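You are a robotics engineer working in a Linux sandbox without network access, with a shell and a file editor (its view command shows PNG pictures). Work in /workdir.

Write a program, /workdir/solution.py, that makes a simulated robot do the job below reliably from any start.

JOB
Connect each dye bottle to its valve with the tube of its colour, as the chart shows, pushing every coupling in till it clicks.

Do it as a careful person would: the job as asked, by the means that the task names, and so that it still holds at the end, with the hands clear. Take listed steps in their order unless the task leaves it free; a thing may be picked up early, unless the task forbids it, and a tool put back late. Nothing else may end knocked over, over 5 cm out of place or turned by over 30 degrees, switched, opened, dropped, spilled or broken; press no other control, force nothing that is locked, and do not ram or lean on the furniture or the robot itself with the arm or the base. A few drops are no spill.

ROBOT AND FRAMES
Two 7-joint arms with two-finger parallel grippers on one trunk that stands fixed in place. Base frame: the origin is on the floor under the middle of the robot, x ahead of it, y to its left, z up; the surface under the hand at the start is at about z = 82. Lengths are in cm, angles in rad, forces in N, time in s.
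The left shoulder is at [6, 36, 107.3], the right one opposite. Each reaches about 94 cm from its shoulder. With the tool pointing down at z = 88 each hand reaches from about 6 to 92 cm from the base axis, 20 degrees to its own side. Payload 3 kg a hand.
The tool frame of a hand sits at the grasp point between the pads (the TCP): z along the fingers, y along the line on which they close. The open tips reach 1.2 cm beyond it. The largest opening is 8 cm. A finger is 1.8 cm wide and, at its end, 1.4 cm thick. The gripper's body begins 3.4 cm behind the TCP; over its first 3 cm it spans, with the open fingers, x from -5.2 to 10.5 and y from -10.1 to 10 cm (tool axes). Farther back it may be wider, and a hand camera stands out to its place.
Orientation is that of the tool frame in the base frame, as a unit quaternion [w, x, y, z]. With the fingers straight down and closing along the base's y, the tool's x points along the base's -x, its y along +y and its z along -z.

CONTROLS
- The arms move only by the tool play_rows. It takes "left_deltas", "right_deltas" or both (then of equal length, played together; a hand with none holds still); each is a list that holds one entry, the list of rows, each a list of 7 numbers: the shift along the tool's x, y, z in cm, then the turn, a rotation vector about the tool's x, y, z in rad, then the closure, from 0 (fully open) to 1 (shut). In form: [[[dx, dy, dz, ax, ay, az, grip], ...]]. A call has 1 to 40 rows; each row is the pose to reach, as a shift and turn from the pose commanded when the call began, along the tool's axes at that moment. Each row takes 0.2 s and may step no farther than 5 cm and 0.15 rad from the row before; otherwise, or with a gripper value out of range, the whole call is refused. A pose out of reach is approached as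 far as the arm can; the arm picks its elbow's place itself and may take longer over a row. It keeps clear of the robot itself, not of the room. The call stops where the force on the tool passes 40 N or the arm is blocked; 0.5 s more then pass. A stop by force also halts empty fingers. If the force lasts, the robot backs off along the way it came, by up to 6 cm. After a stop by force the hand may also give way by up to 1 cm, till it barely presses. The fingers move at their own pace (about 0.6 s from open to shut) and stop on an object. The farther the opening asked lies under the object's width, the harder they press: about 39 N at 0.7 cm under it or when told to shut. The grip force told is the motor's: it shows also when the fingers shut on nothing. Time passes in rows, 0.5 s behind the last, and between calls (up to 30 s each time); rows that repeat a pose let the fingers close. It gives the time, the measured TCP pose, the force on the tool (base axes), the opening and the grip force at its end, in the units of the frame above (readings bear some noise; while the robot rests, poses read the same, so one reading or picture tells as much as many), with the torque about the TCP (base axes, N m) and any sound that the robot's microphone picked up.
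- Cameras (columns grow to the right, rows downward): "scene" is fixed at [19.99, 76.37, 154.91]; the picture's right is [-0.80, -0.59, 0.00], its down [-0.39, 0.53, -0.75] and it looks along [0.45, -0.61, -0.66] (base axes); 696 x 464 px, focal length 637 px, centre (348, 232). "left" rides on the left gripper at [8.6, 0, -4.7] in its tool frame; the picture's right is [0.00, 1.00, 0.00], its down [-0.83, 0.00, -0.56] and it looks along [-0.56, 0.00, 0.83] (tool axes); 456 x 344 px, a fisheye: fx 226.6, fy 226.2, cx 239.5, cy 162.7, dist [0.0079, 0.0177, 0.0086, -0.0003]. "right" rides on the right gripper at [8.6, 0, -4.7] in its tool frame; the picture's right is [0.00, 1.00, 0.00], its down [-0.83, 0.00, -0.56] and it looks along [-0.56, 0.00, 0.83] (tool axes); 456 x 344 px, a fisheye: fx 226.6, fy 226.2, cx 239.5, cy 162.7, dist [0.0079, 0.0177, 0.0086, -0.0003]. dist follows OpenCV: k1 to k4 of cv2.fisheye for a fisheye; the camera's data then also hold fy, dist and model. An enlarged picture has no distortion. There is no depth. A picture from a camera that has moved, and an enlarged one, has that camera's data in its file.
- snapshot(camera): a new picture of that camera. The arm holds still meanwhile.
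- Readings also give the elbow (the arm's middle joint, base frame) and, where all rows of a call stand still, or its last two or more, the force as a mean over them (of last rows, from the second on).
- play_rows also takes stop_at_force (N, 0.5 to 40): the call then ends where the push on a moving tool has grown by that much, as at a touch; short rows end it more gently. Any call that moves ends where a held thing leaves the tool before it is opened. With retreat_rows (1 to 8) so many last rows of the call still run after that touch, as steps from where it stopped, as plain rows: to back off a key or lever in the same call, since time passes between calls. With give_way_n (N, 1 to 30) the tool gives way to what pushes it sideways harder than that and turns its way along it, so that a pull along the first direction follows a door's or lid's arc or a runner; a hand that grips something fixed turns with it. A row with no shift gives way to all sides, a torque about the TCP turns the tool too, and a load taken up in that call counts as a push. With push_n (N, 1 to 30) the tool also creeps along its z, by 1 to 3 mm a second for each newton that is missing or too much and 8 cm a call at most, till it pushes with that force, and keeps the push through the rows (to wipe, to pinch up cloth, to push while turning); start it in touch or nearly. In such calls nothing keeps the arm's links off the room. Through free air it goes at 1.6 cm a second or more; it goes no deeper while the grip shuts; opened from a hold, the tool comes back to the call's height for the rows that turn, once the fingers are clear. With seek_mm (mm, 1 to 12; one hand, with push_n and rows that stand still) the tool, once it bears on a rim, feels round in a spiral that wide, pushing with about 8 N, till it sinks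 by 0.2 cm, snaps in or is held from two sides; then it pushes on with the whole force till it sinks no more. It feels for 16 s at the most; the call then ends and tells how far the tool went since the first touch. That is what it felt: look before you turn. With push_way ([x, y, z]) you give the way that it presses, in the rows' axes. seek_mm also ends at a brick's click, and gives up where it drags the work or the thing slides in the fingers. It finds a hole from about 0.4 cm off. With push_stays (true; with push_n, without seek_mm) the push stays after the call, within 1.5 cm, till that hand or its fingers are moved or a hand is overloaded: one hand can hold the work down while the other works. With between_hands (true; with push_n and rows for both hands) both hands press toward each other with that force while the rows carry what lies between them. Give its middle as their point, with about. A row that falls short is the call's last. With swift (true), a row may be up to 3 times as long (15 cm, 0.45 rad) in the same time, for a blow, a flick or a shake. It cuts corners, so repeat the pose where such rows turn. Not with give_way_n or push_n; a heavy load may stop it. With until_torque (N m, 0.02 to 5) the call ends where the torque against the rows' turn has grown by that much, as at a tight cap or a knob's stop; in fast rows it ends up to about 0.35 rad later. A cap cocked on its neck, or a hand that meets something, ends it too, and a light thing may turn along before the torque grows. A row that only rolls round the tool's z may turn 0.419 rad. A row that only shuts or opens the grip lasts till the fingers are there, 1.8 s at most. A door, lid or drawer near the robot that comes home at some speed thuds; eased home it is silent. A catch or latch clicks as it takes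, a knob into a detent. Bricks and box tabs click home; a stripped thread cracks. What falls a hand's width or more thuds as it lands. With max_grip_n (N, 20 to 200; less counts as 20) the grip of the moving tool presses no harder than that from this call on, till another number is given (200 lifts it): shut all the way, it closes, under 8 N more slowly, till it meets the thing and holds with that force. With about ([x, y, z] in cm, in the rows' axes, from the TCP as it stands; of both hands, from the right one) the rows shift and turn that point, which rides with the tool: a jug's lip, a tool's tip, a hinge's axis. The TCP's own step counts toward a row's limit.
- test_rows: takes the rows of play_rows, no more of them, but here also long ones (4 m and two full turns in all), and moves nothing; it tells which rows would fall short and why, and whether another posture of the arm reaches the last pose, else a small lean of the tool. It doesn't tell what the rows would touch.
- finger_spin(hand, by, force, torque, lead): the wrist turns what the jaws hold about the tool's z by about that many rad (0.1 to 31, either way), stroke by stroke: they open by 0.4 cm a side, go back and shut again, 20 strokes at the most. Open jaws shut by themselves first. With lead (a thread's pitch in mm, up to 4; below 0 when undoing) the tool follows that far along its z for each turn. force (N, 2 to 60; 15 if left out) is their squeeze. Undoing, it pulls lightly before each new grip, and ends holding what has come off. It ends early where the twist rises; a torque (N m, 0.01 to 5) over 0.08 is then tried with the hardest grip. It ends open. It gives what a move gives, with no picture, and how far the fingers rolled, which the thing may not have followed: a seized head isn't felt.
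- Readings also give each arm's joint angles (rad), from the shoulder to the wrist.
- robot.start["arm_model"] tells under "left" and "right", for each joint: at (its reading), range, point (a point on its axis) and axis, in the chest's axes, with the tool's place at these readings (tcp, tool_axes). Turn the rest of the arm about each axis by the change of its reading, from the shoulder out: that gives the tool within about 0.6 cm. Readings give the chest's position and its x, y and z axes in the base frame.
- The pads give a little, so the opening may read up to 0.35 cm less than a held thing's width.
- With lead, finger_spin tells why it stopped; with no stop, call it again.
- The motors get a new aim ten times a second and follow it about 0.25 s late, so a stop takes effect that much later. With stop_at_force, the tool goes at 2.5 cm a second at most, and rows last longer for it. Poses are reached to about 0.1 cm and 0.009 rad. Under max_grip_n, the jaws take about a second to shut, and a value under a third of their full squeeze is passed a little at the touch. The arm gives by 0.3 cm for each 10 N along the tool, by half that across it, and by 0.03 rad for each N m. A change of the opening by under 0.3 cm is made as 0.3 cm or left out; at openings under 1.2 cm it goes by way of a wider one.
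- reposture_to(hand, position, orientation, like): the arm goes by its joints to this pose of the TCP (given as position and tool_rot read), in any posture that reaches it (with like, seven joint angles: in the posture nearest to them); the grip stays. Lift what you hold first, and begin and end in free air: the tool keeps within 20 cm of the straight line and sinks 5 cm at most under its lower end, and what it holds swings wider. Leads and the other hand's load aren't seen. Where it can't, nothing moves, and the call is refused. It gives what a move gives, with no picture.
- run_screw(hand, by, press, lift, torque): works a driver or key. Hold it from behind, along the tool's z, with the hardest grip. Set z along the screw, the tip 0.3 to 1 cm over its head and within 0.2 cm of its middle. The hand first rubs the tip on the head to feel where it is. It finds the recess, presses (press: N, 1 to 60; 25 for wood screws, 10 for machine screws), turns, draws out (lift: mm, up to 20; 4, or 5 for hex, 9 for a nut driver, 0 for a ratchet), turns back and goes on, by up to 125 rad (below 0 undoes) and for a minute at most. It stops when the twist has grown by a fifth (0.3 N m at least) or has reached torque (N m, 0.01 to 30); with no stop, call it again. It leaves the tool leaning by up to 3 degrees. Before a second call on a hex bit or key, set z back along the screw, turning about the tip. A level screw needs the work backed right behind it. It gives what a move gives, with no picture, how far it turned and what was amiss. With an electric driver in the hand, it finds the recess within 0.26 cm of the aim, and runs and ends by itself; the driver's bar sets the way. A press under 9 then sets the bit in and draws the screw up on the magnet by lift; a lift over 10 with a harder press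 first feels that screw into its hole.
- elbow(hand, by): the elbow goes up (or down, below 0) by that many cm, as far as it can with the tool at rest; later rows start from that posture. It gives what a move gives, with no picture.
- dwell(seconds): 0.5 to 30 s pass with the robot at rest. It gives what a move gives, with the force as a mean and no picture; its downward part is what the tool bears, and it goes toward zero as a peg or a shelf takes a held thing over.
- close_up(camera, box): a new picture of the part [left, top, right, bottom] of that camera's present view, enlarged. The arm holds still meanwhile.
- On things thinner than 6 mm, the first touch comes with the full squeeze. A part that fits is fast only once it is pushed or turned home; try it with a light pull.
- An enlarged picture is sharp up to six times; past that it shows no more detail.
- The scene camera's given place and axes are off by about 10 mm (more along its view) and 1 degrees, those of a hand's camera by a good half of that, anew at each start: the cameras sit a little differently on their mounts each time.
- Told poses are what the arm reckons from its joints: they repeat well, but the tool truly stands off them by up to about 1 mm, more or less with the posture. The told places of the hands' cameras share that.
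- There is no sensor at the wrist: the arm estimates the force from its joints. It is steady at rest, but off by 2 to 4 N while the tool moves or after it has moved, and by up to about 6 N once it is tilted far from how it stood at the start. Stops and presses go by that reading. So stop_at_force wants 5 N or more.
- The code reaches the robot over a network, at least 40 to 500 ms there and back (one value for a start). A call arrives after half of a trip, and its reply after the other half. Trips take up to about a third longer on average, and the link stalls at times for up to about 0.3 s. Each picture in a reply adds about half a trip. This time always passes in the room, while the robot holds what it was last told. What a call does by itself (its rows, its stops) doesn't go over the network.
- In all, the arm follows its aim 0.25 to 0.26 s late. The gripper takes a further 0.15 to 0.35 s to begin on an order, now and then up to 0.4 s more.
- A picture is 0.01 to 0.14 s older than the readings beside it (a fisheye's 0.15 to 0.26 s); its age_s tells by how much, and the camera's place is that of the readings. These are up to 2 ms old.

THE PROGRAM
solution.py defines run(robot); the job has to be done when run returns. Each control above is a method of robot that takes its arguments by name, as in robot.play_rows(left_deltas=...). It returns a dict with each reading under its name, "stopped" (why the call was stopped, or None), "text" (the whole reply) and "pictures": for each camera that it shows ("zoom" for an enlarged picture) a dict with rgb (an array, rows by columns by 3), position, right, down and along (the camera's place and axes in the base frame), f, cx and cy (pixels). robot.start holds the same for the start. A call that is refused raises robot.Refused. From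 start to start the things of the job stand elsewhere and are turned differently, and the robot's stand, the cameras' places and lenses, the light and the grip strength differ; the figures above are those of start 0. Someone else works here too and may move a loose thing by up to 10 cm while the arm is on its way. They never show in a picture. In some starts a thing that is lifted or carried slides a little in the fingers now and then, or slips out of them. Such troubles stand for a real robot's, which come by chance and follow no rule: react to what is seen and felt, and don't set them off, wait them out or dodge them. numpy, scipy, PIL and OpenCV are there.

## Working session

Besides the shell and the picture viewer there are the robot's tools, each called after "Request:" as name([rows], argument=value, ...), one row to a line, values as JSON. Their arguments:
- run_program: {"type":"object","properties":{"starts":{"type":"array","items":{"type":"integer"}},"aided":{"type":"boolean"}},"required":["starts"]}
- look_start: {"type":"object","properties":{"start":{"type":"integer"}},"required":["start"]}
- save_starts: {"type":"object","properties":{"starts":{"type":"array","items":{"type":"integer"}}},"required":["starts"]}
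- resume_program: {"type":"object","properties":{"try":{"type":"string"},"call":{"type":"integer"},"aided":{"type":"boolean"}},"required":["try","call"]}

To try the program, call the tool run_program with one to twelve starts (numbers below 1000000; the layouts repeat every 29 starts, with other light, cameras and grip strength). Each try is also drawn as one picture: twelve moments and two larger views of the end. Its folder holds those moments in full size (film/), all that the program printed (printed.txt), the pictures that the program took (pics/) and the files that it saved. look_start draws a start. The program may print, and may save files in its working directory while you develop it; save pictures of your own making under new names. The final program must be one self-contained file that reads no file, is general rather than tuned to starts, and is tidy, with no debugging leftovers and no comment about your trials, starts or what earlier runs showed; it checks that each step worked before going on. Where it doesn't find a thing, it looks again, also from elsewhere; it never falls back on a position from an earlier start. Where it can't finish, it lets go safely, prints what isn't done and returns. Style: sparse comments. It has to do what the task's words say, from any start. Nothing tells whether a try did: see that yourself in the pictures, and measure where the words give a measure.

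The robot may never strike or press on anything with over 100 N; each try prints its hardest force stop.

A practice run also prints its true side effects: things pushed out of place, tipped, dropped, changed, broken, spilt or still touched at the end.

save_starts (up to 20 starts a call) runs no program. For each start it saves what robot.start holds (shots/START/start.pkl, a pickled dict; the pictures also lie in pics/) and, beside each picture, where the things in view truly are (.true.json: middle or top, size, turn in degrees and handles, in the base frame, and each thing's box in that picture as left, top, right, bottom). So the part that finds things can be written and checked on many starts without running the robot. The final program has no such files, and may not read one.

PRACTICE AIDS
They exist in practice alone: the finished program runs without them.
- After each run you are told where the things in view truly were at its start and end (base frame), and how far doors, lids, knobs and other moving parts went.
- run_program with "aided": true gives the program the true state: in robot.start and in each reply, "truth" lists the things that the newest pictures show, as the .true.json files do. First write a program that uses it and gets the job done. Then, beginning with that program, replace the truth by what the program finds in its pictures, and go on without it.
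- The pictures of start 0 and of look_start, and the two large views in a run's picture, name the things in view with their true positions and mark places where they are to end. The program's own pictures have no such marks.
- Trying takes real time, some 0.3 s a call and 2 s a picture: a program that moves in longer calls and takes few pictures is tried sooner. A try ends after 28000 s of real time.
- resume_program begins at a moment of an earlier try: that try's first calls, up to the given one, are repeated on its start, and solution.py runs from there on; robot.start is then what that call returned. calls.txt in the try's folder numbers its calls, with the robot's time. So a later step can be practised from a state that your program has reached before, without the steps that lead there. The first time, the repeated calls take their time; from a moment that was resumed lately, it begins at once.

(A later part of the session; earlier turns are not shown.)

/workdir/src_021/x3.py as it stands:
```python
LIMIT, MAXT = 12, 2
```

```bash
cd /workdir && wc -l src/*.py && cat src/a_vision.py
```

```text
  500 src/a_vision.py
  164 src/b_robot.py
  612 src/c_job.py
   56 src/dbg.py
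   21 src/x1.py
   20 src/x2.py
    1 src/x3.py
    1 src/x4.py
 1375 total
"""Connects the dye bottles of a dosing unit to their valves, as the chart beside it shows.

Lengths are in cm. One hand plugs a coupling in while the other holds the loose unit down.
"""
import collections
import contextlib
import itertools
import re

import cv2
import numpy as np
from scipy.optimize import least_squares, linear_sum_assignment
from scipy.spatial.transform import Rotation

BENCH = 82.0
TRAY_FLOOR = 0.5
PITCH = 4.2
VALVE_HEIGHT = 2.6
BOTTLE_ROW = np.array([8.3, 0.0, 6.2])
RADIUS, HALF_BODY, TO_TIP = 0.71, 1.32, 2.6
FERRULE, TO_FERRULE = 0.39, 1.8
TUBE, SEATED = 0.25, 1.28
X, Y, Z = np.eye(3)

# Hue of each dye, and how far below and above it a pixel may lie (degrees).
HUES = {"red": (-2, 22, 12), "orange": (23, 12, 13), "yellow": (49, 12, 22),
        "green": (130, 35, 35), "blue": (228, 22, 20), "purple": (272, 22, 30)}


def normed(v):
    return v / (np.linalg.norm(v, axis=-1, keepdims=True) + 1e-12)


def about_z(angle):
    return Rotation.from_rotvec(angle * Z).as_matrix()


def heading(yaw, pitch=0.0):
    return np.stack(np.broadcast_arrays(np.cos(yaw) * np.cos(pitch), np.sin(yaw) * np.cos(pitch),
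                                        np.sin(pitch)), -1)


def wrapped(angle):
    return (angle + np.pi) % (2 * np.pi) - np.pi


def ramp(value, zero, one):
    return np.clip((value - zero) / (one - zero), 0, 1)


def patch_points(centre, across, down, half_w, half_h, step):
    s = np.arange(-round(half_w / step), round(half_w / step) + 1) * step
    t = np.arange(-round(half_h / step), round(half_h / step) + 1) * step
    return centre + s[None, :, None] * across + t[:, None, None] * down


def white_point(rgb):
    image = rgb.astype(np.float32)
    top, low = image.max(2), image.min(2)
    pale = (top - low < 0.3 * top) & (top < 250)
    if pale.sum() < 200:
        return np.full(3, 220, np.float32)
    white = np.median(image[pale & (top >= np.percentile(top[pale], 85))], axis=0)
    return white * max(1.0, 170 / white.mean())


class View:
    """A picture with its camera; `mount` corrects the told place (turn, shift; camera axes)."""

    def __init__(self, picture, mount=None, white=None):
        self.white = white_point(picture["rgb"]) if white is None else white
        self.image = (picture["rgb"] / self.white).astype(np.float32)
        u, _, vt = np.linalg.svd(np.array([picture[k] for k in ("right", "down", "along")], float))
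        self.told_axes, self.told_place = u @ vt, np.array(picture["position"], float)
        self.f = np.array([picture["f"], picture.get("fy", picture["f"])], float)
        self.c = np.array([picture["cx"], picture["cy"]], float)
        self.k = np.array(picture["dist"], float) if picture.get("model") == "fisheye" else None
        self.set_mount(np.zeros(6) if mount is None else mount)

    def set_mount(self, mount):
        self.axes = Rotation.from_rotvec(mount[:3]).as_matrix() @ self.told_axes
        self.place = self.told_place + mount[3:] @ self.told_axes

    def _stretch(self, t):
        t2, k = t * t, self.k
        return 1 + t2 * (k[0] + t2 * (k[1] + t2 * (k[2] + t2 * k[3])))

    def project(self, points):
        q = (np.asarray(points, float) - self.place) @ self.axes.T
        if self.k is None:
            return q[..., :2] / np.maximum(q[..., 2:], 1e-3) * self.f + self.c
        r = np.hypot(q[..., 0], q[..., 1]) + 1e-9
        t = np.arctan2(r, q[..., 2])
        return q[..., :2] * (t * self._stretch(t) / r)[..., None] * self.f + self.c

    def ray(self, pixels):
        m = (np.asarray(pixels, float) - self.c) / self.f
        if self.k is None:
            return normed(np.concatenate([m, np.ones_like(m[..., :1])], -1) @ self.axes)
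        d = np.linalg.norm(m, axis=-1) + 1e-9
        t = d
        for _ in range(12):
            t = d / self._stretch(t)
        return np.concatenate([m * (np.sin(t) / d)[..., None], np.cos(t)[..., None]], -1) @ self.axes

    def on_level(self, pixels, z):
        r = self.ray(pixels)
        return self.place + r * ((z - self.place[2]) / np.minimum(r[..., 2], -1e-3))[..., None]

    def inside(self, pixels, margin=0):
        h, w = self.image.shape[:2]
        return ((pixels >= margin) & (pixels <= [w - 1 - margin, h - 1 - margin])).all(-1)

    def sample(self, points, image=None, order=cv2.INTER_LINEAR):
        """The picture at an array (rows, columns, 3) of points in the room."""
        return lookup(self.image if image is None else image, self.project(points), order)

    def _hue_share(self, colour):
        hue, saturation, value = cv2.split(
            cv2.cvtColor(cv2.GaussianBlur(self.image, (0, 0), 0.7), cv2.COLOR_RGB2HSV))
        middle, below, above = HUES[colour]
        off = (hue - middle + 180) % 360 - 180
        return ramp(off, -below - 3, -below + 3) * ramp(off, above + 3, above - 3), saturation, value

    def tint(self, colour):
        """How strongly each pixel has that colour, from 0 to about 0.8."""
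        share, saturation, value = self._hue_share(colour)
        return (share * saturation * value * ramp(saturation, 0.12, 0.3)).astype(np.float32)

    def silhouette(self, colour):
        """1 on a thing of that colour, its highlights and shade included, and 0 on a pale ground."""
        share, saturation, value = self._hue_share(colour)
        own = ramp(share * saturation, 0.05, 0.22)
        washed_out = ramp(saturation, 0.1, 0.2) * ramp(saturation, 0.36, 0.28)
        return (np.maximum(own, washed_out) * ramp(saturation * value, 0.02, 0.05)).astype(np.float32)


def lookup(image, pixels, order=cv2.INTER_LINEAR):
    uv = np.clip(pixels, -1e4, 1e4).astype(np.float32)
    return cv2.remap(image, uv[..., 0], uv[..., 1], order)


class Solid:
    """A box from `low` to `high` in a frame of its own."""

    def __init__(self, origin, axes, low, high):
        self.origin, self.axes, self.low, self.high = origin, axes, np.array(low), np.array(high)

    def gap(self, points):
        q = (points - self.origin) @ self.axes
        out = np.maximum(self.low - q, q - self.high)
        return np.linalg.norm(np.maximum(out, 0), axis=-1) + np.minimum(out.max(-1), 0)

    def hides(self, eye, points, margin=0.25):
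        start, way = (eye - self.origin) @ self.axes, (points - eye) @ self.axes + 1e-9
        a, b = (self.low - margin - start) / way, (self.high + margin - start) / way
        enter, leave = np.minimum(a, b).max(-1), np.maximum(a, b).min(-1)
        return (enter < leave) & (enter < 1) & (leave > 0)


class Unit:
    """The dosing unit. Its x goes into the sockets, its y to the left; origin amid the valve faces.

    Sockets 0 to 5 are the valves and 6 to 11 the bottles, each from left to right.
    """

    def __init__(self, origin, yaw):
        self.origin, self.yaw, self.axes = np.array(origin, float), float(yaw), about_z(yaw)
        row = np.outer((2.5 - np.arange(6)) * PITCH, Y)
        self.places = np.vstack([row, row + BOTTLE_ROW])
        self.sockets = self.world(self.places)
        self.bench = self.origin[2] - VALVE_HEIGHT
        self.dyes = self.world([[[10.6, y + dy, z] for dy in (-1.2, -0.9, 0.9, 1.2) for z in (6.6, 7.2, 7.8)]
                                for y in row[:, 1]])

    def world(self, local):
        return self.origin + np.asarray(local, float) @ self.axes.T

    def local(self, point):
        return (np.asarray(point, float) - self.origin) @ self.axes

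    def solids(self, plugged):
        boxes = [((0.6, -13, -2.6), (8, 13, 2.8)), ((0, -11.4, -0.9), (0.6, 11.4, 0.9)),
                 ((8, -13, -2.6), (17.5, 13, 4.2)), ((8.3, -11.4, 4.2), (10.3, 11.4, 7.1)),
                 ((10.3, -12.5, 4.2), (14.3, 12.5, 11.5)), ((10.8, -12, 11.5), (13.8, 12, 13.8))]
        boxes += [(self.places[s] - [3.5, 0.7, 0.7], self.places[s] + [0, 0.7, 0.7]) for s in plugged]
        return [Solid(self.origin, self.axes, *box) for box in boxes]


def rough_unit(view):
    """Where the white block with its row of coloured bottles stands, and how well that fits."""
    image = cv2.GaussianBlur(view.image, (0, 0), 1.0)
    top, low = image.max(2), image.min(2)
    white, dark = ramp(low, 0.4, 0.65), ramp(top, 0.55, 0.4)
    vivid = ramp((top - low) / (top + 0.1), 0.3, 0.5)
    gaps, centres = np.arange(-2, 3) * PITCH, (np.arange(6) - 2.5) * PITCH
    marks = [(white, [(x, y, 2.45) for x in (3.8, 6.3) for y in np.linspace(-12, 12, 9)]),
             (white, [(0.6, y, z) for y in (-12.2, *gaps, 12.2) for z in (-1.5, 1.0)]),
             (dark, [(-1.5, y, -2.35) for y in np.linspace(-12, 12, 9)]),
             (dark, [(8.3, y, 4.05) for y in gaps]),
             (1 - white, [(x, y, 2.45) for x in (3.8, 6.3) for y in (-14, 14)]),
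             (vivid, [(11.0, y + d, 6.8) for y in centres for d in (-1.3, 1.3)]),
             (white, [(10.4, y, 11.2) for y in centres]),
             (dark, [(12.3, y, 13.8) for y in centres])]
    step = 0.5
    floor = patch_points(np.array([65.0, 0, BENCH + VALVE_HEIGHT]), Y, X, 60, 45, step)
    levels = {(n, z): view.sample(floor + z * Z, cue)
              for n, (cue, points) in enumerate(marks) for z in {p[2] for p in points}}
    best = (None, 0.0)
    for yaw in np.radians(np.arange(-30, 31, 3)):
        score = np.zeros(floor.shape[:2], np.float32)
        for n, (_, points) in enumerate(marks):
            for point in points:
                shift = np.round(about_z(yaw)[:2] @ point / step).astype(int)
                score += np.roll(levels[n, point[2]], -shift, (0, 1)) / (len(points) * len(marks))
        i, j = np.unravel_index(score.argmax(), score.shape)
        if score[i, j] > best[1]:
            best = (Unit(floor[i, j], yaw), float(score[i, j]))
    return best


def find_bore(view, centre, axes, search):
    """The pixel of the dark bore of a socket near `centre`, or None."""
    step, radius = 0.05, 0.6
    if not view.inside(view.project(centre), 6):
        return None
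    points = patch_points(centre, axes[:, 1], axes[:, 2], search + radius, search + radius, step)
    grey = view.sample(points, order=cv2.INTER_CUBIC).mean(2)
    n = round(radius / step)
    r = np.hypot(*np.mgrid[-n:n + 1, -n:n + 1]) * step
    score = cv2.matchTemplate(grey, ramp(r, 0.25, 0.45).astype(np.float32), cv2.TM_CCOEFF_NORMED,
                              mask=(r <= radius).astype(np.float32))
    score = np.nan_to_num(score, nan=0, posinf=0, neginf=0)
    i, j = np.unravel_index(score.argmax(), score.shape)
    if score[i, j] < 0.75 or not (0 < i < score.shape[0] - 1 and 0 < j < score.shape[1] - 1):
        return None
    window = grey[i:i + 2 * n + 1, j:j + 2 * n + 1]
    if window[(r > 0.45) & (r < radius)].mean() - window[r < 0.2].mean() < 0.07:
        return None

    def peak(a, b, c):
        return 0.5 * (a - c) / min(a - 2 * b + c, -1e-9)

    shift = peak(*score[i, j - 1:j + 2]) * axes[:, 1] + peak(*score[i - 1:i + 2, j]) * axes[:, 2]
    return view.project(points[i + n, j + n] + shift * step)


def fit_unit(views, unit, sockets, searches, mount=None):
    """Fits the unit to the bores of `sockets`; without a `mount`, its height and the mount as well.

    Gives the unit, the mount and the sockets seen where the fit puts them, once for each view.
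    """
    free = 10 if mount is None else 3
    start = np.array([*unit.origin[:2], unit.yaw, unit.origin[2], *(np.zeros(6) if mount is None else mount)])
    spread = np.array([1.0, 1.0, 0.06, 0.5, 0.01, 0.01, 0.01, 0.5, 0.5, 0.7])[:free]

    def build(values):
        values = np.concatenate([values, start[free:]])
        for view in views:
            view.set_mount(values[4:])
        return Unit(values[[0, 1, 3]], values[2]), values[4:]

    def misses(values):
        placed = build(values)[0].sockets
        return np.concatenate([view.project(placed[list(bores)]) - np.array(list(bores.values()))
                               for view, bores in zip(views, found) if bores])

    values = start[:free]
    for search in searches:
        unit = build(values)[0]
        found = [{s: bore for s in sockets
                  if (bore := find_bore(view, unit.sockets[s], unit.axes, search)) is not None}
                 for view in views]
        if not any(found):
            return unit, start[4:], []
        values = least_squares(lambda v: np.append(misses(v) / 0.4, (v - start[:free]) / spread),
                               values, loss="soft_l1").x
    close = np.linalg.norm(misses(values), axis=1) < 1.2
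    return *build(values), [s for s, good in zip(itertools.chain(*found), close) if good]


def outlines(view, centres, axes):
    """Pixels round the outlines of coupling bodies at these poses, and their outward normals."""
    to_eye = view.place - centres
    along = (to_eye * axes).sum(-1, keepdims=True)
    aside = to_eye - along * axes
    near, across = normed(aside)[:, None], np.cross(axes, normed(aside))[:, None]
    edge = np.arccos(np.minimum(RADIUS / (np.linalg.norm(aside, axis=-1, keepdims=True) + 1e-9), 0.999))
    share = np.linspace(0, 1, 16)
    turns = {end: edge + share * (np.where(end * along > HALF_BODY, 2 * np.pi, 0) - 2 * edge) for end in (-1, 1)}
    rear, front = (view.project((centres + end * HALF_BODY * axes)[:, None] + RADIUS * (
        np.cos(turn)[..., None] * near + np.sin(turn)[..., None] * across)) for end, turn in turns.items())
    front = front[:, ::-1]
    between = np.linspace(0, 1, 12)[1:-1, None]
    corners = np.concatenate([rear, rear[:, -1:] + between * (front[:, :1] - rear[:, -1:]),
                              front, front[:, -1:] + between * (rear[:, :1] - front[:, -1:])], 1)
    sides = np.roll(corners, -1, 1) - corners
    points = corners + sides / 2
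    normals = sides[..., ::-1] * [1, -1]
    outward = np.sign((normals * (points - points.mean(1, keepdims=True))).sum((1, 2), keepdims=True))
    behind_ferrule = np.abs((turns[-1][:, 1:] + turns[-1][:, :-1]) / 2 - np.pi) < 0.6
    normals[:, :len(share) - 1][behind_ferrule] = 0
    return points, normals * outward


def ferrule_outlines(view, centres, axes):
    """As outlines, for the grey ferrule's end; the normals point inwards, as the colour lies round it."""
    ends, across = centres - TO_FERRULE * axes, normed(np.cross(axes, Z))[:, None]
    turn = np.linspace(0, 2 * np.pi, 36, endpoint=False)[:, None]
    points = view.project(ends[:, None] + FERRULE * (np.cos(turn) * across
                                                     + np.sin(turn) * np.cross(axes[:, None], across)))
    return points, view.project(ends)[:, None] - points


def fit_coupling(views, images, frame, centre, spread, starts=((0, 0, 0, 0, 0),), ferrule=False):
    """Fits a coupling to the edges in each view's image; it is thought to lie along the x of `frame`.

    `spread` is the doubt about its shift along the frame's axes, its yaw and its pitch.
    Gives the body's middle, its axis and the share of its outline that shows.
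    """
    scales = [view.f[0] / np.linalg.norm(view.place - centre) for view in views]
    parts = [(outlines, 1.0)] + ferrule * [(ferrule_outlines, 0.5)]
    random = np.random.default_rng(0)

    def poses(values):
        return centre + values[:, :3] @ frame.T, heading(values[:, 3], values[:, 4]) @ frame.T

    def steps(values, images, reach, shape):
        for view, image, scale in zip(views, images, scales):
            points, normals = shape(view, *poses(values))
            offset = normed(normals) * max(1.2, reach * scale)
            inner, outer = lookup(image, points - offset), lookup(image, points + offset)
            lengths = np.linalg.norm(normals, axis=-1)
            floor = 1.0 if ferrule else np.maximum(inner, outer) + 0.1
            yield (inner - outer) / floor, lengths / lengths.sum(1, keepdims=True)

    def misfit(values, images, reach):
        return 0.004 * np.square(values / spread).sum(1) - sum(
            share * (step * weight).sum(1) for shape, share in parts
            for step, weight in steps(values, images, reach, shape))

    def refined(mean):
        covariance = np.diag(np.square(spread))
        for reach in (0.25, 0.12, 0.06, 0.025):
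            blurred = [cv2.GaussianBlur(i, (0, 0), max(0.3, 0.5 * reach * s)) for i, s in zip(images, scales)]
            covariance += np.diag(np.square(0.4 * reach * np.array(spread)))
            for _ in range(7):
                values = random.multivariate_normal(mean, covariance, 300)
                best = values[np.argsort(misfit(values, blurred, reach))[:30]]
                covariance = (best - mean).T @ (best - mean) / len(best)
                mean = best.mean(0)
        return mean[None]

    fit = min(map(refined, np.array(starts, float)), key=lambda values: misfit(values, images, 0.05)[0])
    shown = min(((step > 0.2) * weight).sum() for step, weight in steps(fit, images, 0.07, outlines))
    middle, axis = poses(fit)
    return middle[0], axis[0], float(shown)


def tinted(view, spots, colours):
    """Whether each set of spots shows its colour."""
    return np.array([np.median(view.sample(row[None], view.tint(colour))) > 0.07
                     for row, colour in zip(spots, colours)])


def sorted_colours(views, spots, percentile):
    """Gives each of six sets of spots a colour of its own, or None."""
    table = np.mean([[np.percentile(view.sample(spots, view.tint(colour)), percentile, axis=-1)
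                      for colour in HUES] for view in views], axis=0).T
    chosen = linear_sum_assignment(-table)[1]
    if (chosen == table.argmax(1)).all() and table.max(1).min() > 0.06:
        return [list(HUES)[n] for n in chosen]
    return None


def read_chart(view, bench):
    """The colour of the line that ends at each of the chart's six valve dots, and the chart's board."""
    pitch, height, lean = 6.35, 7.6, 0.55
    grey = view.image.max(2)
    match = np.zeros_like(grey)
    for radius in (2.5, 3.5, 4.5, 6):
        n = int(np.ceil(1.7 * radius))
        dot = ramp(np.hypot(*np.mgrid[-n:n + 1, -n:n + 1]), radius - 1, radius + 1).astype(np.float32)
        padded = cv2.copyMakeBorder(grey, n, n, n, n, cv2.BORDER_REPLICATE)
        match = np.maximum(match, cv2.matchTemplate(padded, dot, cv2.TM_CCOEFF_NORMED))
    peaks = np.argwhere((match == cv2.dilate(match, np.ones((7, 7)))) & (match > 0.75) & (grey < 0.5))
    dots = view.on_level(peaks[np.argsort(-match[tuple(peaks.T)])[:40], ::-1], bench + height)
    for first, last in itertools.permutations(dots, 2):
        span = first - last
        if abs(np.linalg.norm(span) / (5 * pitch) - 1) > 0.12 or span[1] < abs(span[0]):
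            continue
        off = np.linalg.norm(np.linspace(first, last, 6)[:, None] - dots, axis=-1)
        if off.min(1).max() > 0.9:
            continue
        row, left = dots[off.argmin(1)], normed(span)
        up = np.cos(lean) * Z + np.sin(lean) * np.cross(left, Z)
        stub = patch_points(1.4 * up, left, up, 0.4, 0.3, 0.1).reshape(-1, 3)
        colours = sorted_colours([view], row[:, None] + stub, 75)
        if colours:
            axes = np.column_stack([np.cross(left, up), left, up])
            return colours, Solid(row.mean(0), axes, (0, -21, -9), (8, 21, 22))
    return None, None


class Ground:
    """The bench round the unit, seen from above in one picture, less what the solids hide."""

    STEP = 0.15

    def __init__(self, view, unit, solids, edge):
        self.view = view
        centre = np.array([unit.origin[0] + 2, view.place[1], unit.bench + RADIUS + TRAY_FLOOR / 2])
        self.points = patch_points(centre, Y, X, 36, 27, self.STEP)
        self.pixels = view.project(self.points)
        coarse = self.points[::2, ::2]
        hidden = np.any([solid.hides(view.place, coarse) for solid in solids], axis=0)
        hidden = hidden.repeat(2, 0).repeat(2, 1)[:self.points.shape[0], :self.points.shape[1]]
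        self.seen = (view.inside(self.pixels) & ~hidden & (self.points[..., 0] > edge)
                     & (np.abs(self.points[..., 1] - unit.origin[1]) < 57))
        self.tints = {colour: lookup(view.tint(colour), self.pixels) * self.seen for colour in HUES}

    def clutter(self, colour, middle=None, axis=None):
        """Where tubes lie, less that colour: all of it, or only the stretch at `middle`."""
        taken = np.any([tint > 0.07 for name, tint in self.tints.items() if name != colour], axis=0)
        if middle is not None:
            offset, way = (self.points - middle)[..., :2], normed(axis[:2])
            apart = np.linalg.norm(offset - np.clip(offset @ way, -3, 1)[..., None] * way, axis=-1)
            taken |= (self.tints[colour] > 0.07) & (apart > 1.25)
        return taken.astype(np.float32)

    def lies_left(self, colour, middle, axis):
        """Whether the rest of a tube lies to the left of its coupling."""
        offsets = self.points[self.tints[colour] > 0.1] - middle
        return (offsets[np.linalg.norm(offsets, axis=1) < 20] @ np.cross(Z, axis)).sum() > 0

    def at(self, image, points):
        cells = (np.asarray(points)[..., 1::-1] - self.points[0, 0, 1::-1]) / self.STEP
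        flat = lookup(image.astype(np.float32), cells.reshape(-1, cells.shape[-2], 2))
        return flat.reshape(cells.shape[:-1])

    def couplings(self, colour):
        """The couplings of that colour that lie about, as (middle, axis towards the stem, doubt)."""
        tint = self.tints[colour]
        thick = cv2.morphologyEx(tint, cv2.MORPH_OPEN, disc(3))
        thick = cv2.GaussianBlur(thick * (cv2.morphologyEx(tint, cv2.MORPH_OPEN, disc(13)) < 0.08), (0, 0), 3)
        peaks = np.argwhere((thick == cv2.dilate(thick, disc(4))) & (thick > 0.06))
        found = []
        for i, j in sorted(peaks, key=lambda p: -thick[tuple(p)])[:8]:
            if any(np.linalg.norm((self.points[i, j] - middle)[:2]) < 1.2 for middle, *_ in found):
                continue
            strength = np.minimum(tint / thick[i, j], 1)
            centre, yaw = self._likeliest(strength, self.points[i, j])
            middle, axis, shown = fit_coupling([self.view], [self.view.tint(colour)], about_z(yaw), centre,
                                               [0.4, 0.3, 0.15, 0.2, 0.05])
            behind, before = (self._tube_behind(strength, middle, way) for way in (axis, -axis))
            if shown > 0.55 and behind > 0.12:
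                body, tube = (self.at(tint, patch_points(middle - back * axis, axis, np.cross(Z, axis), 0.8, 1.3, 0.2))
                              for back in (0, 3.3))
                slim = ramp(body.sum() / (tube.sum() + 1e-6), 2.4, 1.4)
                found.append((middle, axis, 6 * max(0, 0.9 - shown) + 1.5 * (before > 0.5 * behind) + 2 * slim))
        return found

    def stretches(self, colour):
        """Points along the tube of that colour, as (point, direction up to its sign)."""
        tint, found = cv2.GaussianBlur(self.tints[colour], (0, 0), 1.5), []
        yaws = np.radians(np.arange(0, 180, 10))
        along = np.linspace(-1.2, 1.2, 9)[:, None] * heading(yaws)[:, None]
        ridge = (tint > 0.06) & (tint > 2 * cv2.morphologyEx(tint, cv2.MORPH_OPEN, disc(4)))
        while ridge.any():
            cell = np.unravel_index((tint * ridge).argmax(), tint.shape)
            point = self.points[cell]
            ridge &= np.linalg.norm(self.points - point, axis=-1) > 1.5
            line = self.at(tint, point + along).min(1)
            if line.max() > 0.5 * tint[cell]:
                low = self.view.on_level(self.view.project(point), point[2] - RADIUS + TUBE)
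                found.append((low, heading(yaws[line.argmax()])))
        return found

    def _likeliest(self, strength, near):
        yaws = np.radians(np.arange(0, 180, 10))
        axes, sides = heading(yaws)[:, None], heading(yaws + np.pi / 2)[:, None]

        def mean(centre, across):
            a, b = (m.reshape(-1, 1) for m in np.meshgrid(np.linspace(-1.15, 1.15, 7), across))
            return self.at(strength, centre + a * axes + b * sides).mean(1)

        centres = [near + [*shift, 0] for shift in itertools.product(np.linspace(-0.6, 0.6, 5), repeat=2)]
        score = np.array([mean(c, (-0.45, 0, 0.45)) - 0.7 * mean(c, (-1.15, 1.15)) for c in centres])
        i, j = np.unravel_index(score.argmax(), score.shape)
        ways = (yaws[j], yaws[j] + np.pi)
        return centres[i], max(ways, key=lambda yaw: self._tube_behind(strength, centres[i], heading(yaw)))

    def _tube_behind(self, strength, middle, axis):
        back, swing = np.meshgrid(np.linspace(2.6, 4.1, 6), np.linspace(-0.3, 0.3, 13), indexing="ij")
        points = middle - back[..., None] * heading(np.arctan2(axis[1], axis[0]) + swing)
        return self.at(strength, points).max(1).mean()


def disc(radius):
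    return cv2.getStructuringElement(cv2.MORPH_ELLIPSE, (2 * radius + 1, 2 * radius + 1))
```

```bash
cd /workdir && cat src/b_robot.py && cat src/dbg.py src/x3.py mk.sh
```

```text
DOWN = np.diag([-1.0, 1.0, -1.0])
LEAN = 0.35
SETBACK = 0.3
ELBOW_UP = [0, -0.6, 0, 2.6, 0, 1.0, 0]
ELBOW_OUT = [1.5, -1.1, -1.3, 2.6, -1.0, 1.2, 0.5]


class Trouble(Exception):
    """A step went wrong in a way that looking again may mend."""


def attitude(angles):
    """The tool's axes for (yaw, lean, roll): it faces along the yaw, its fingers forward by the lean."""
    yaw, lean, roll = angles
    return Rotation.from_euler("ZXY", [yaw, roll, -lean]).as_matrix() @ DOWN


def angles_of(axes, near_yaw):
    yaw, roll, lean = Rotation.from_matrix(axes @ DOWN).as_euler("ZXY") * [1, 1, -1]
    return np.array([near_yaw + wrapped(yaw - near_yaw), lean, roll])


def hand_points(opening):
    """Points on the gripper that could meet something first, in the tool's frame."""
    body = itertools.product((-2.2, 0, 2.2), np.linspace(-10.2, 10.2, 15), (-3.4, -7, -10.3))
    block = itertools.product((-5.3,), (-2.5, 0, 2.5), (-4.5, -8.3))
    camera = itertools.product((7.4, 11.1), (-2.1, 0, 2.1), (-5.0, -8.5))
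    fingers = [(x, side * (opening / 2 + thick), z) for x in (-0.9, 0.9) for side in (-1, 1)
               for thick, z in ((0, 1.2), (1.4, 1.2), (1.5, -0.8), (2.4, -2.4))]
    return np.array([*body, *block, *camera, *fingers])


def tip_depth(lean):
    """How far the fingers' lowest corner lies under the TCP."""
    return 1.2 * np.cos(lean) + 0.9 * abs(np.sin(lean))


def grip_position(middle, radius, angles):
    """Where the TCP stands to hold a round thing with the fingers as low as its underside."""
    yaw, lean, _ = angles
    rise = tip_depth(lean) - radius
    return middle + about_z(yaw) @ Rotation.from_rotvec(angles[2] * X).apply([-SETBACK - rise * np.tan(lean), 0, rise])


class Link:
    """The robot, its latest readings and the sounds heard so far."""

    def __init__(self, robot):
        self.robot, self.readings, self.sounds = robot, dict(robot.start), []

    def call(self, control, **arguments):
        try:
            reply = getattr(self.robot, control)(**arguments)
        except self.robot.Refused as refusal:
            raise Trouble(f"{control} was refused: {refusal}")
        self.readings.update(reply)
        self.sounds += re.findall("snap|pop", str(reply.get("heard")))
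        return reply


class Hand:
    def __init__(self, link, name):
        self.link, self.name, self.side = link, name, 1 if name == "left" else -1
        self.closure, self.yaw, self.held = 0.0, 0.0, None
        self.mount, self.white, self.bench = np.zeros(6), None, BENCH
        self.shoulder = np.array([6, 36 * self.side, 107.3])
        self.first = View(link.readings["pictures"][name]), self.position, self.axes

    @property
    def position(self):
        return np.array(self.link.readings[self.name + "_position"], float)

    @property
    def axes(self):
        w, x, y, z = self.link.readings[self.name + "_tool_rot"]
        return Rotation.from_quat([x, y, z, w]).as_matrix()

    @property
    def angles(self):
        return angles_of(self.axes, self.yaw)

    @property
    def opening(self):
        return float(self.link.readings[self.name + "_gripper_width"])

    def reaches(self, position, angles):
        """Whether arm and wrist have room to spare at that pose."""
        along = attitude(angles)[:, 2]
        wrist = position - 20.7 * along - self.shoulder
        stretch = np.hypot(wrist @ along, np.linalg.norm(np.cross(wrist, along)) - 8.8)
        twist = self.side * (angles[0] - np.arctan2(wrist[1], wrist[0]))
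        return 20 < stretch < 70.5 and -3.3 < twist < 1.75

    def play(self, rows, **options):
        rows = [[*map(float, row), self.closure] for row in rows]
        return self.link.call("play_rows", **{self.name + "_deltas": [rows]}, **options)["stopped"]

    def move(self, position, angles=None, step=4.0, settle=0, opening=None, **options):
        """Goes straight towards a pose; gives the reason if that was stopped."""
        angles = self.angles if angles is None else np.array(angles, float)
        if opening is not None:
            self.closure = float(np.clip(1 - opening / 8, 0, 1))
        for _ in range(5):
            start, start_angles, axes = self.position, self.angles, self.axes
            count = int(max(np.linalg.norm(position - start) / step, np.abs(angles - start_angles).sum() / 0.14)) + 1
            shares = np.arange(1, min(count, 40 - settle) + 1) / count
            shares = shares[shares * np.abs(angles - start_angles).sum() < 2.6]
            rows = [[*(share * (position - start) @ axes), *Rotation.from_matrix(
                axes.T @ attitude(start_angles + share * (angles - start_angles))).as_rotvec()] for share in shares]
            stopped = self.play(rows + rows[-1:] * settle, **options)
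            self.yaw = start_angles[0] + shares[-1] * (angles[0] - start_angles[0])
            if stopped or len(shares) == count:
                return stopped
        return "too far"

    def go(self, position, angles=None, within=0.6, **options):
        """As move, for free air: not getting there is trouble."""
        for _ in range(2):
            stopped = self.move(position, angles, **options)
            if stopped:
                raise Trouble(f"the {self.name} hand was stopped: {stopped}")
            if np.linalg.norm(self.position - position) < within:
                return
        raise Trouble(f"the {self.name} hand can't reach {np.round(position, 1)}")

    def take_posture(self, like):
        """Swings the elbow, with the tool staying where it is."""
        pose = [self.link.readings[self.name + key] for key in ("_position", "_tool_rot", "_joint angles")]
        if np.abs(np.subtract(pose[2], like)[[0, 2]]).max() > 0.3:
            self.link.call("reposture_to", hand=self.name, position=pose[0], orientation=pose[1], like=like)
            note("posture", self.name, pose[2], self.link.readings[self.name + "_joint angles"], self.position - pose[0])

    def rise(self, level):
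        """Goes straight up to that height over the bench, ready to stop should a tube catch."""
        top = np.array([*self.position[:2], self.bench + level])
        if top[2] > self.position[2] + 1:
            self.move(self.position + 0.8 * Z, step=0.4)
            if stopped := self.move(top, step=2, stop_at_force=8):
                raise Trouble(f"the {self.name} hand can't be lifted: {stopped}")

    def grip(self, opening, lift=0.0):
        self.closure = float(np.clip(1 - opening / 8, 0, 1))
        self.play([[*(lift * Z @ self.axes), 0, 0, 0]] * 4)

    def press(self, way, force, rows, **options):
        return self.play([[0] * 6] * rows, push_n=force, push_way=[*map(float, way @ self.axes)], **options)

    def look(self):
        picture = self.link.call("snapshot", camera=self.name)["pictures"][self.name]
        return View(picture, self.mount, self.white)

    def look_at(self, point, half_width):
        """An enlarged picture that shows that many cm to each side of a point."""
        view, position, axes = self.first
        view.set_mount(self.mount)
        as_at_first = position + axes @ ((point - self.position) @ self.axes)
        half = np.clip(half_width * view.f[0] / np.linalg.norm(as_at_first - view.place), 40, 150)
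        size = np.array(view.image.shape[1::-1])
        middle = np.clip(view.project(as_at_first), half, size - half)
        box = [int(round(edge)) for edge in (*(middle - half), *(middle + half))]
        return View(self.link.call("close_up", camera=self.name, box=box)["pictures"]["zoom"],
                    self.mount, self.white)


import pickle
np.set_printoptions(suppress=True, precision=2, linewidth=200)
LOG = open("log.txt", "w", buffering=1)
LINK = []
def note(tag, *things):
    out = [np.round(t, 2).tolist() if isinstance(t, (np.ndarray, float, np.floating)) else t for t in things]
    link = LINK[0]
    colours = [t for t in things if isinstance(t, str) and t in HUES]
    points = [t for t in things if isinstance(t, np.ndarray) and t.shape == (3,) and t[2] > 70]
    truth = [t for t in link.readings.get("truth", []) if colours and t["name"] == colours[0] + " coupling"]
    if truth and points:
        truth = [min(truth, key=lambda t: np.linalg.norm(t["centre"] - points[0]))]
    extra = [(t["centre"], t.get("yaw", -90) + 90, 90 - t.get("tilt", 90)) for t in truth]
    print(f"#{link.count} p{link.pics} t{link.readings['time']:.0f} {tag}", *out, *(["TRUE", *extra] if extra else []), file=LOG)
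_call = Link.call
Link.count = Link.pics = 0
def call(self, control, **arguments):
    LINK[:] = [self]
    reply = _call(self, control, **arguments)
    self.count += 1
    if reply.get("pictures"):
        self.pics += 1
        pickle.dump({**self.readings}, open(f"p{self.pics:03d}.pkl", "wb"))
    extra = [l for l in reply["text"].split("\n") if l and not l.startswith(("left", "right", "chest", "time", "truth", "taken", "stops so far"))]
    extra = [e.split("; the commanded")[0] for e in extra if "changed by as much as was asked" not in e]
    if control == "play_rows" and extra:
        note("   reply", [k for k in arguments if k.endswith("deltas")][0][0], *extra)
    return reply
Link.call = call
def ends(job):
    out = []
    for t in job.link.readings.get("truth", []):
        if t["name"].endswith("coupling") and job.unit is not None:
            p = job.unit.local(t["centre"])
            if min(np.linalg.norm(job.unit.places - [0.9, 0, 0] - p, axis=1)) > 0.6:
                out.append(f"{t['name'][:3]}({p[0]:.0f},{p[1]:.0f},{p[2] + 2.6:.1f},{(t.get('yaw', -90) + 180) % 180 - 90:.0f})")
    return " ".join(sorted(out))
LIMIT, MAXT = 12, 99
_note = note
TROUBLES = []
def note(tag, *things):
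    _note(tag, *things)
    if tag == "TROUBLE":
        TROUBLES.append(things)
        if len(TROUBLES) > MAXT:
            raise RuntimeError("too many troubles")
_run = run
def run(robot):
    try:
        _run(robot)
    except RuntimeError as e:
        print("ABORT", e)
    robot.snapshot(camera="scene")
    print("time", LINK[0].readings["time"], "troubles", len(TROUBLES), LINK[0].sounds.count("snap"), "snaps", LINK[0].sounds.count("pop"), "pops")
LIMIT, MAXT = 12, 5
#!/bin/sh
cd /workdir; cat src/a_vision.py src/b_robot.py src/c_job.py src/dbg.py $1 > solution.py; python -m py_compile solution.py; rm -rf __pycache__; date
```

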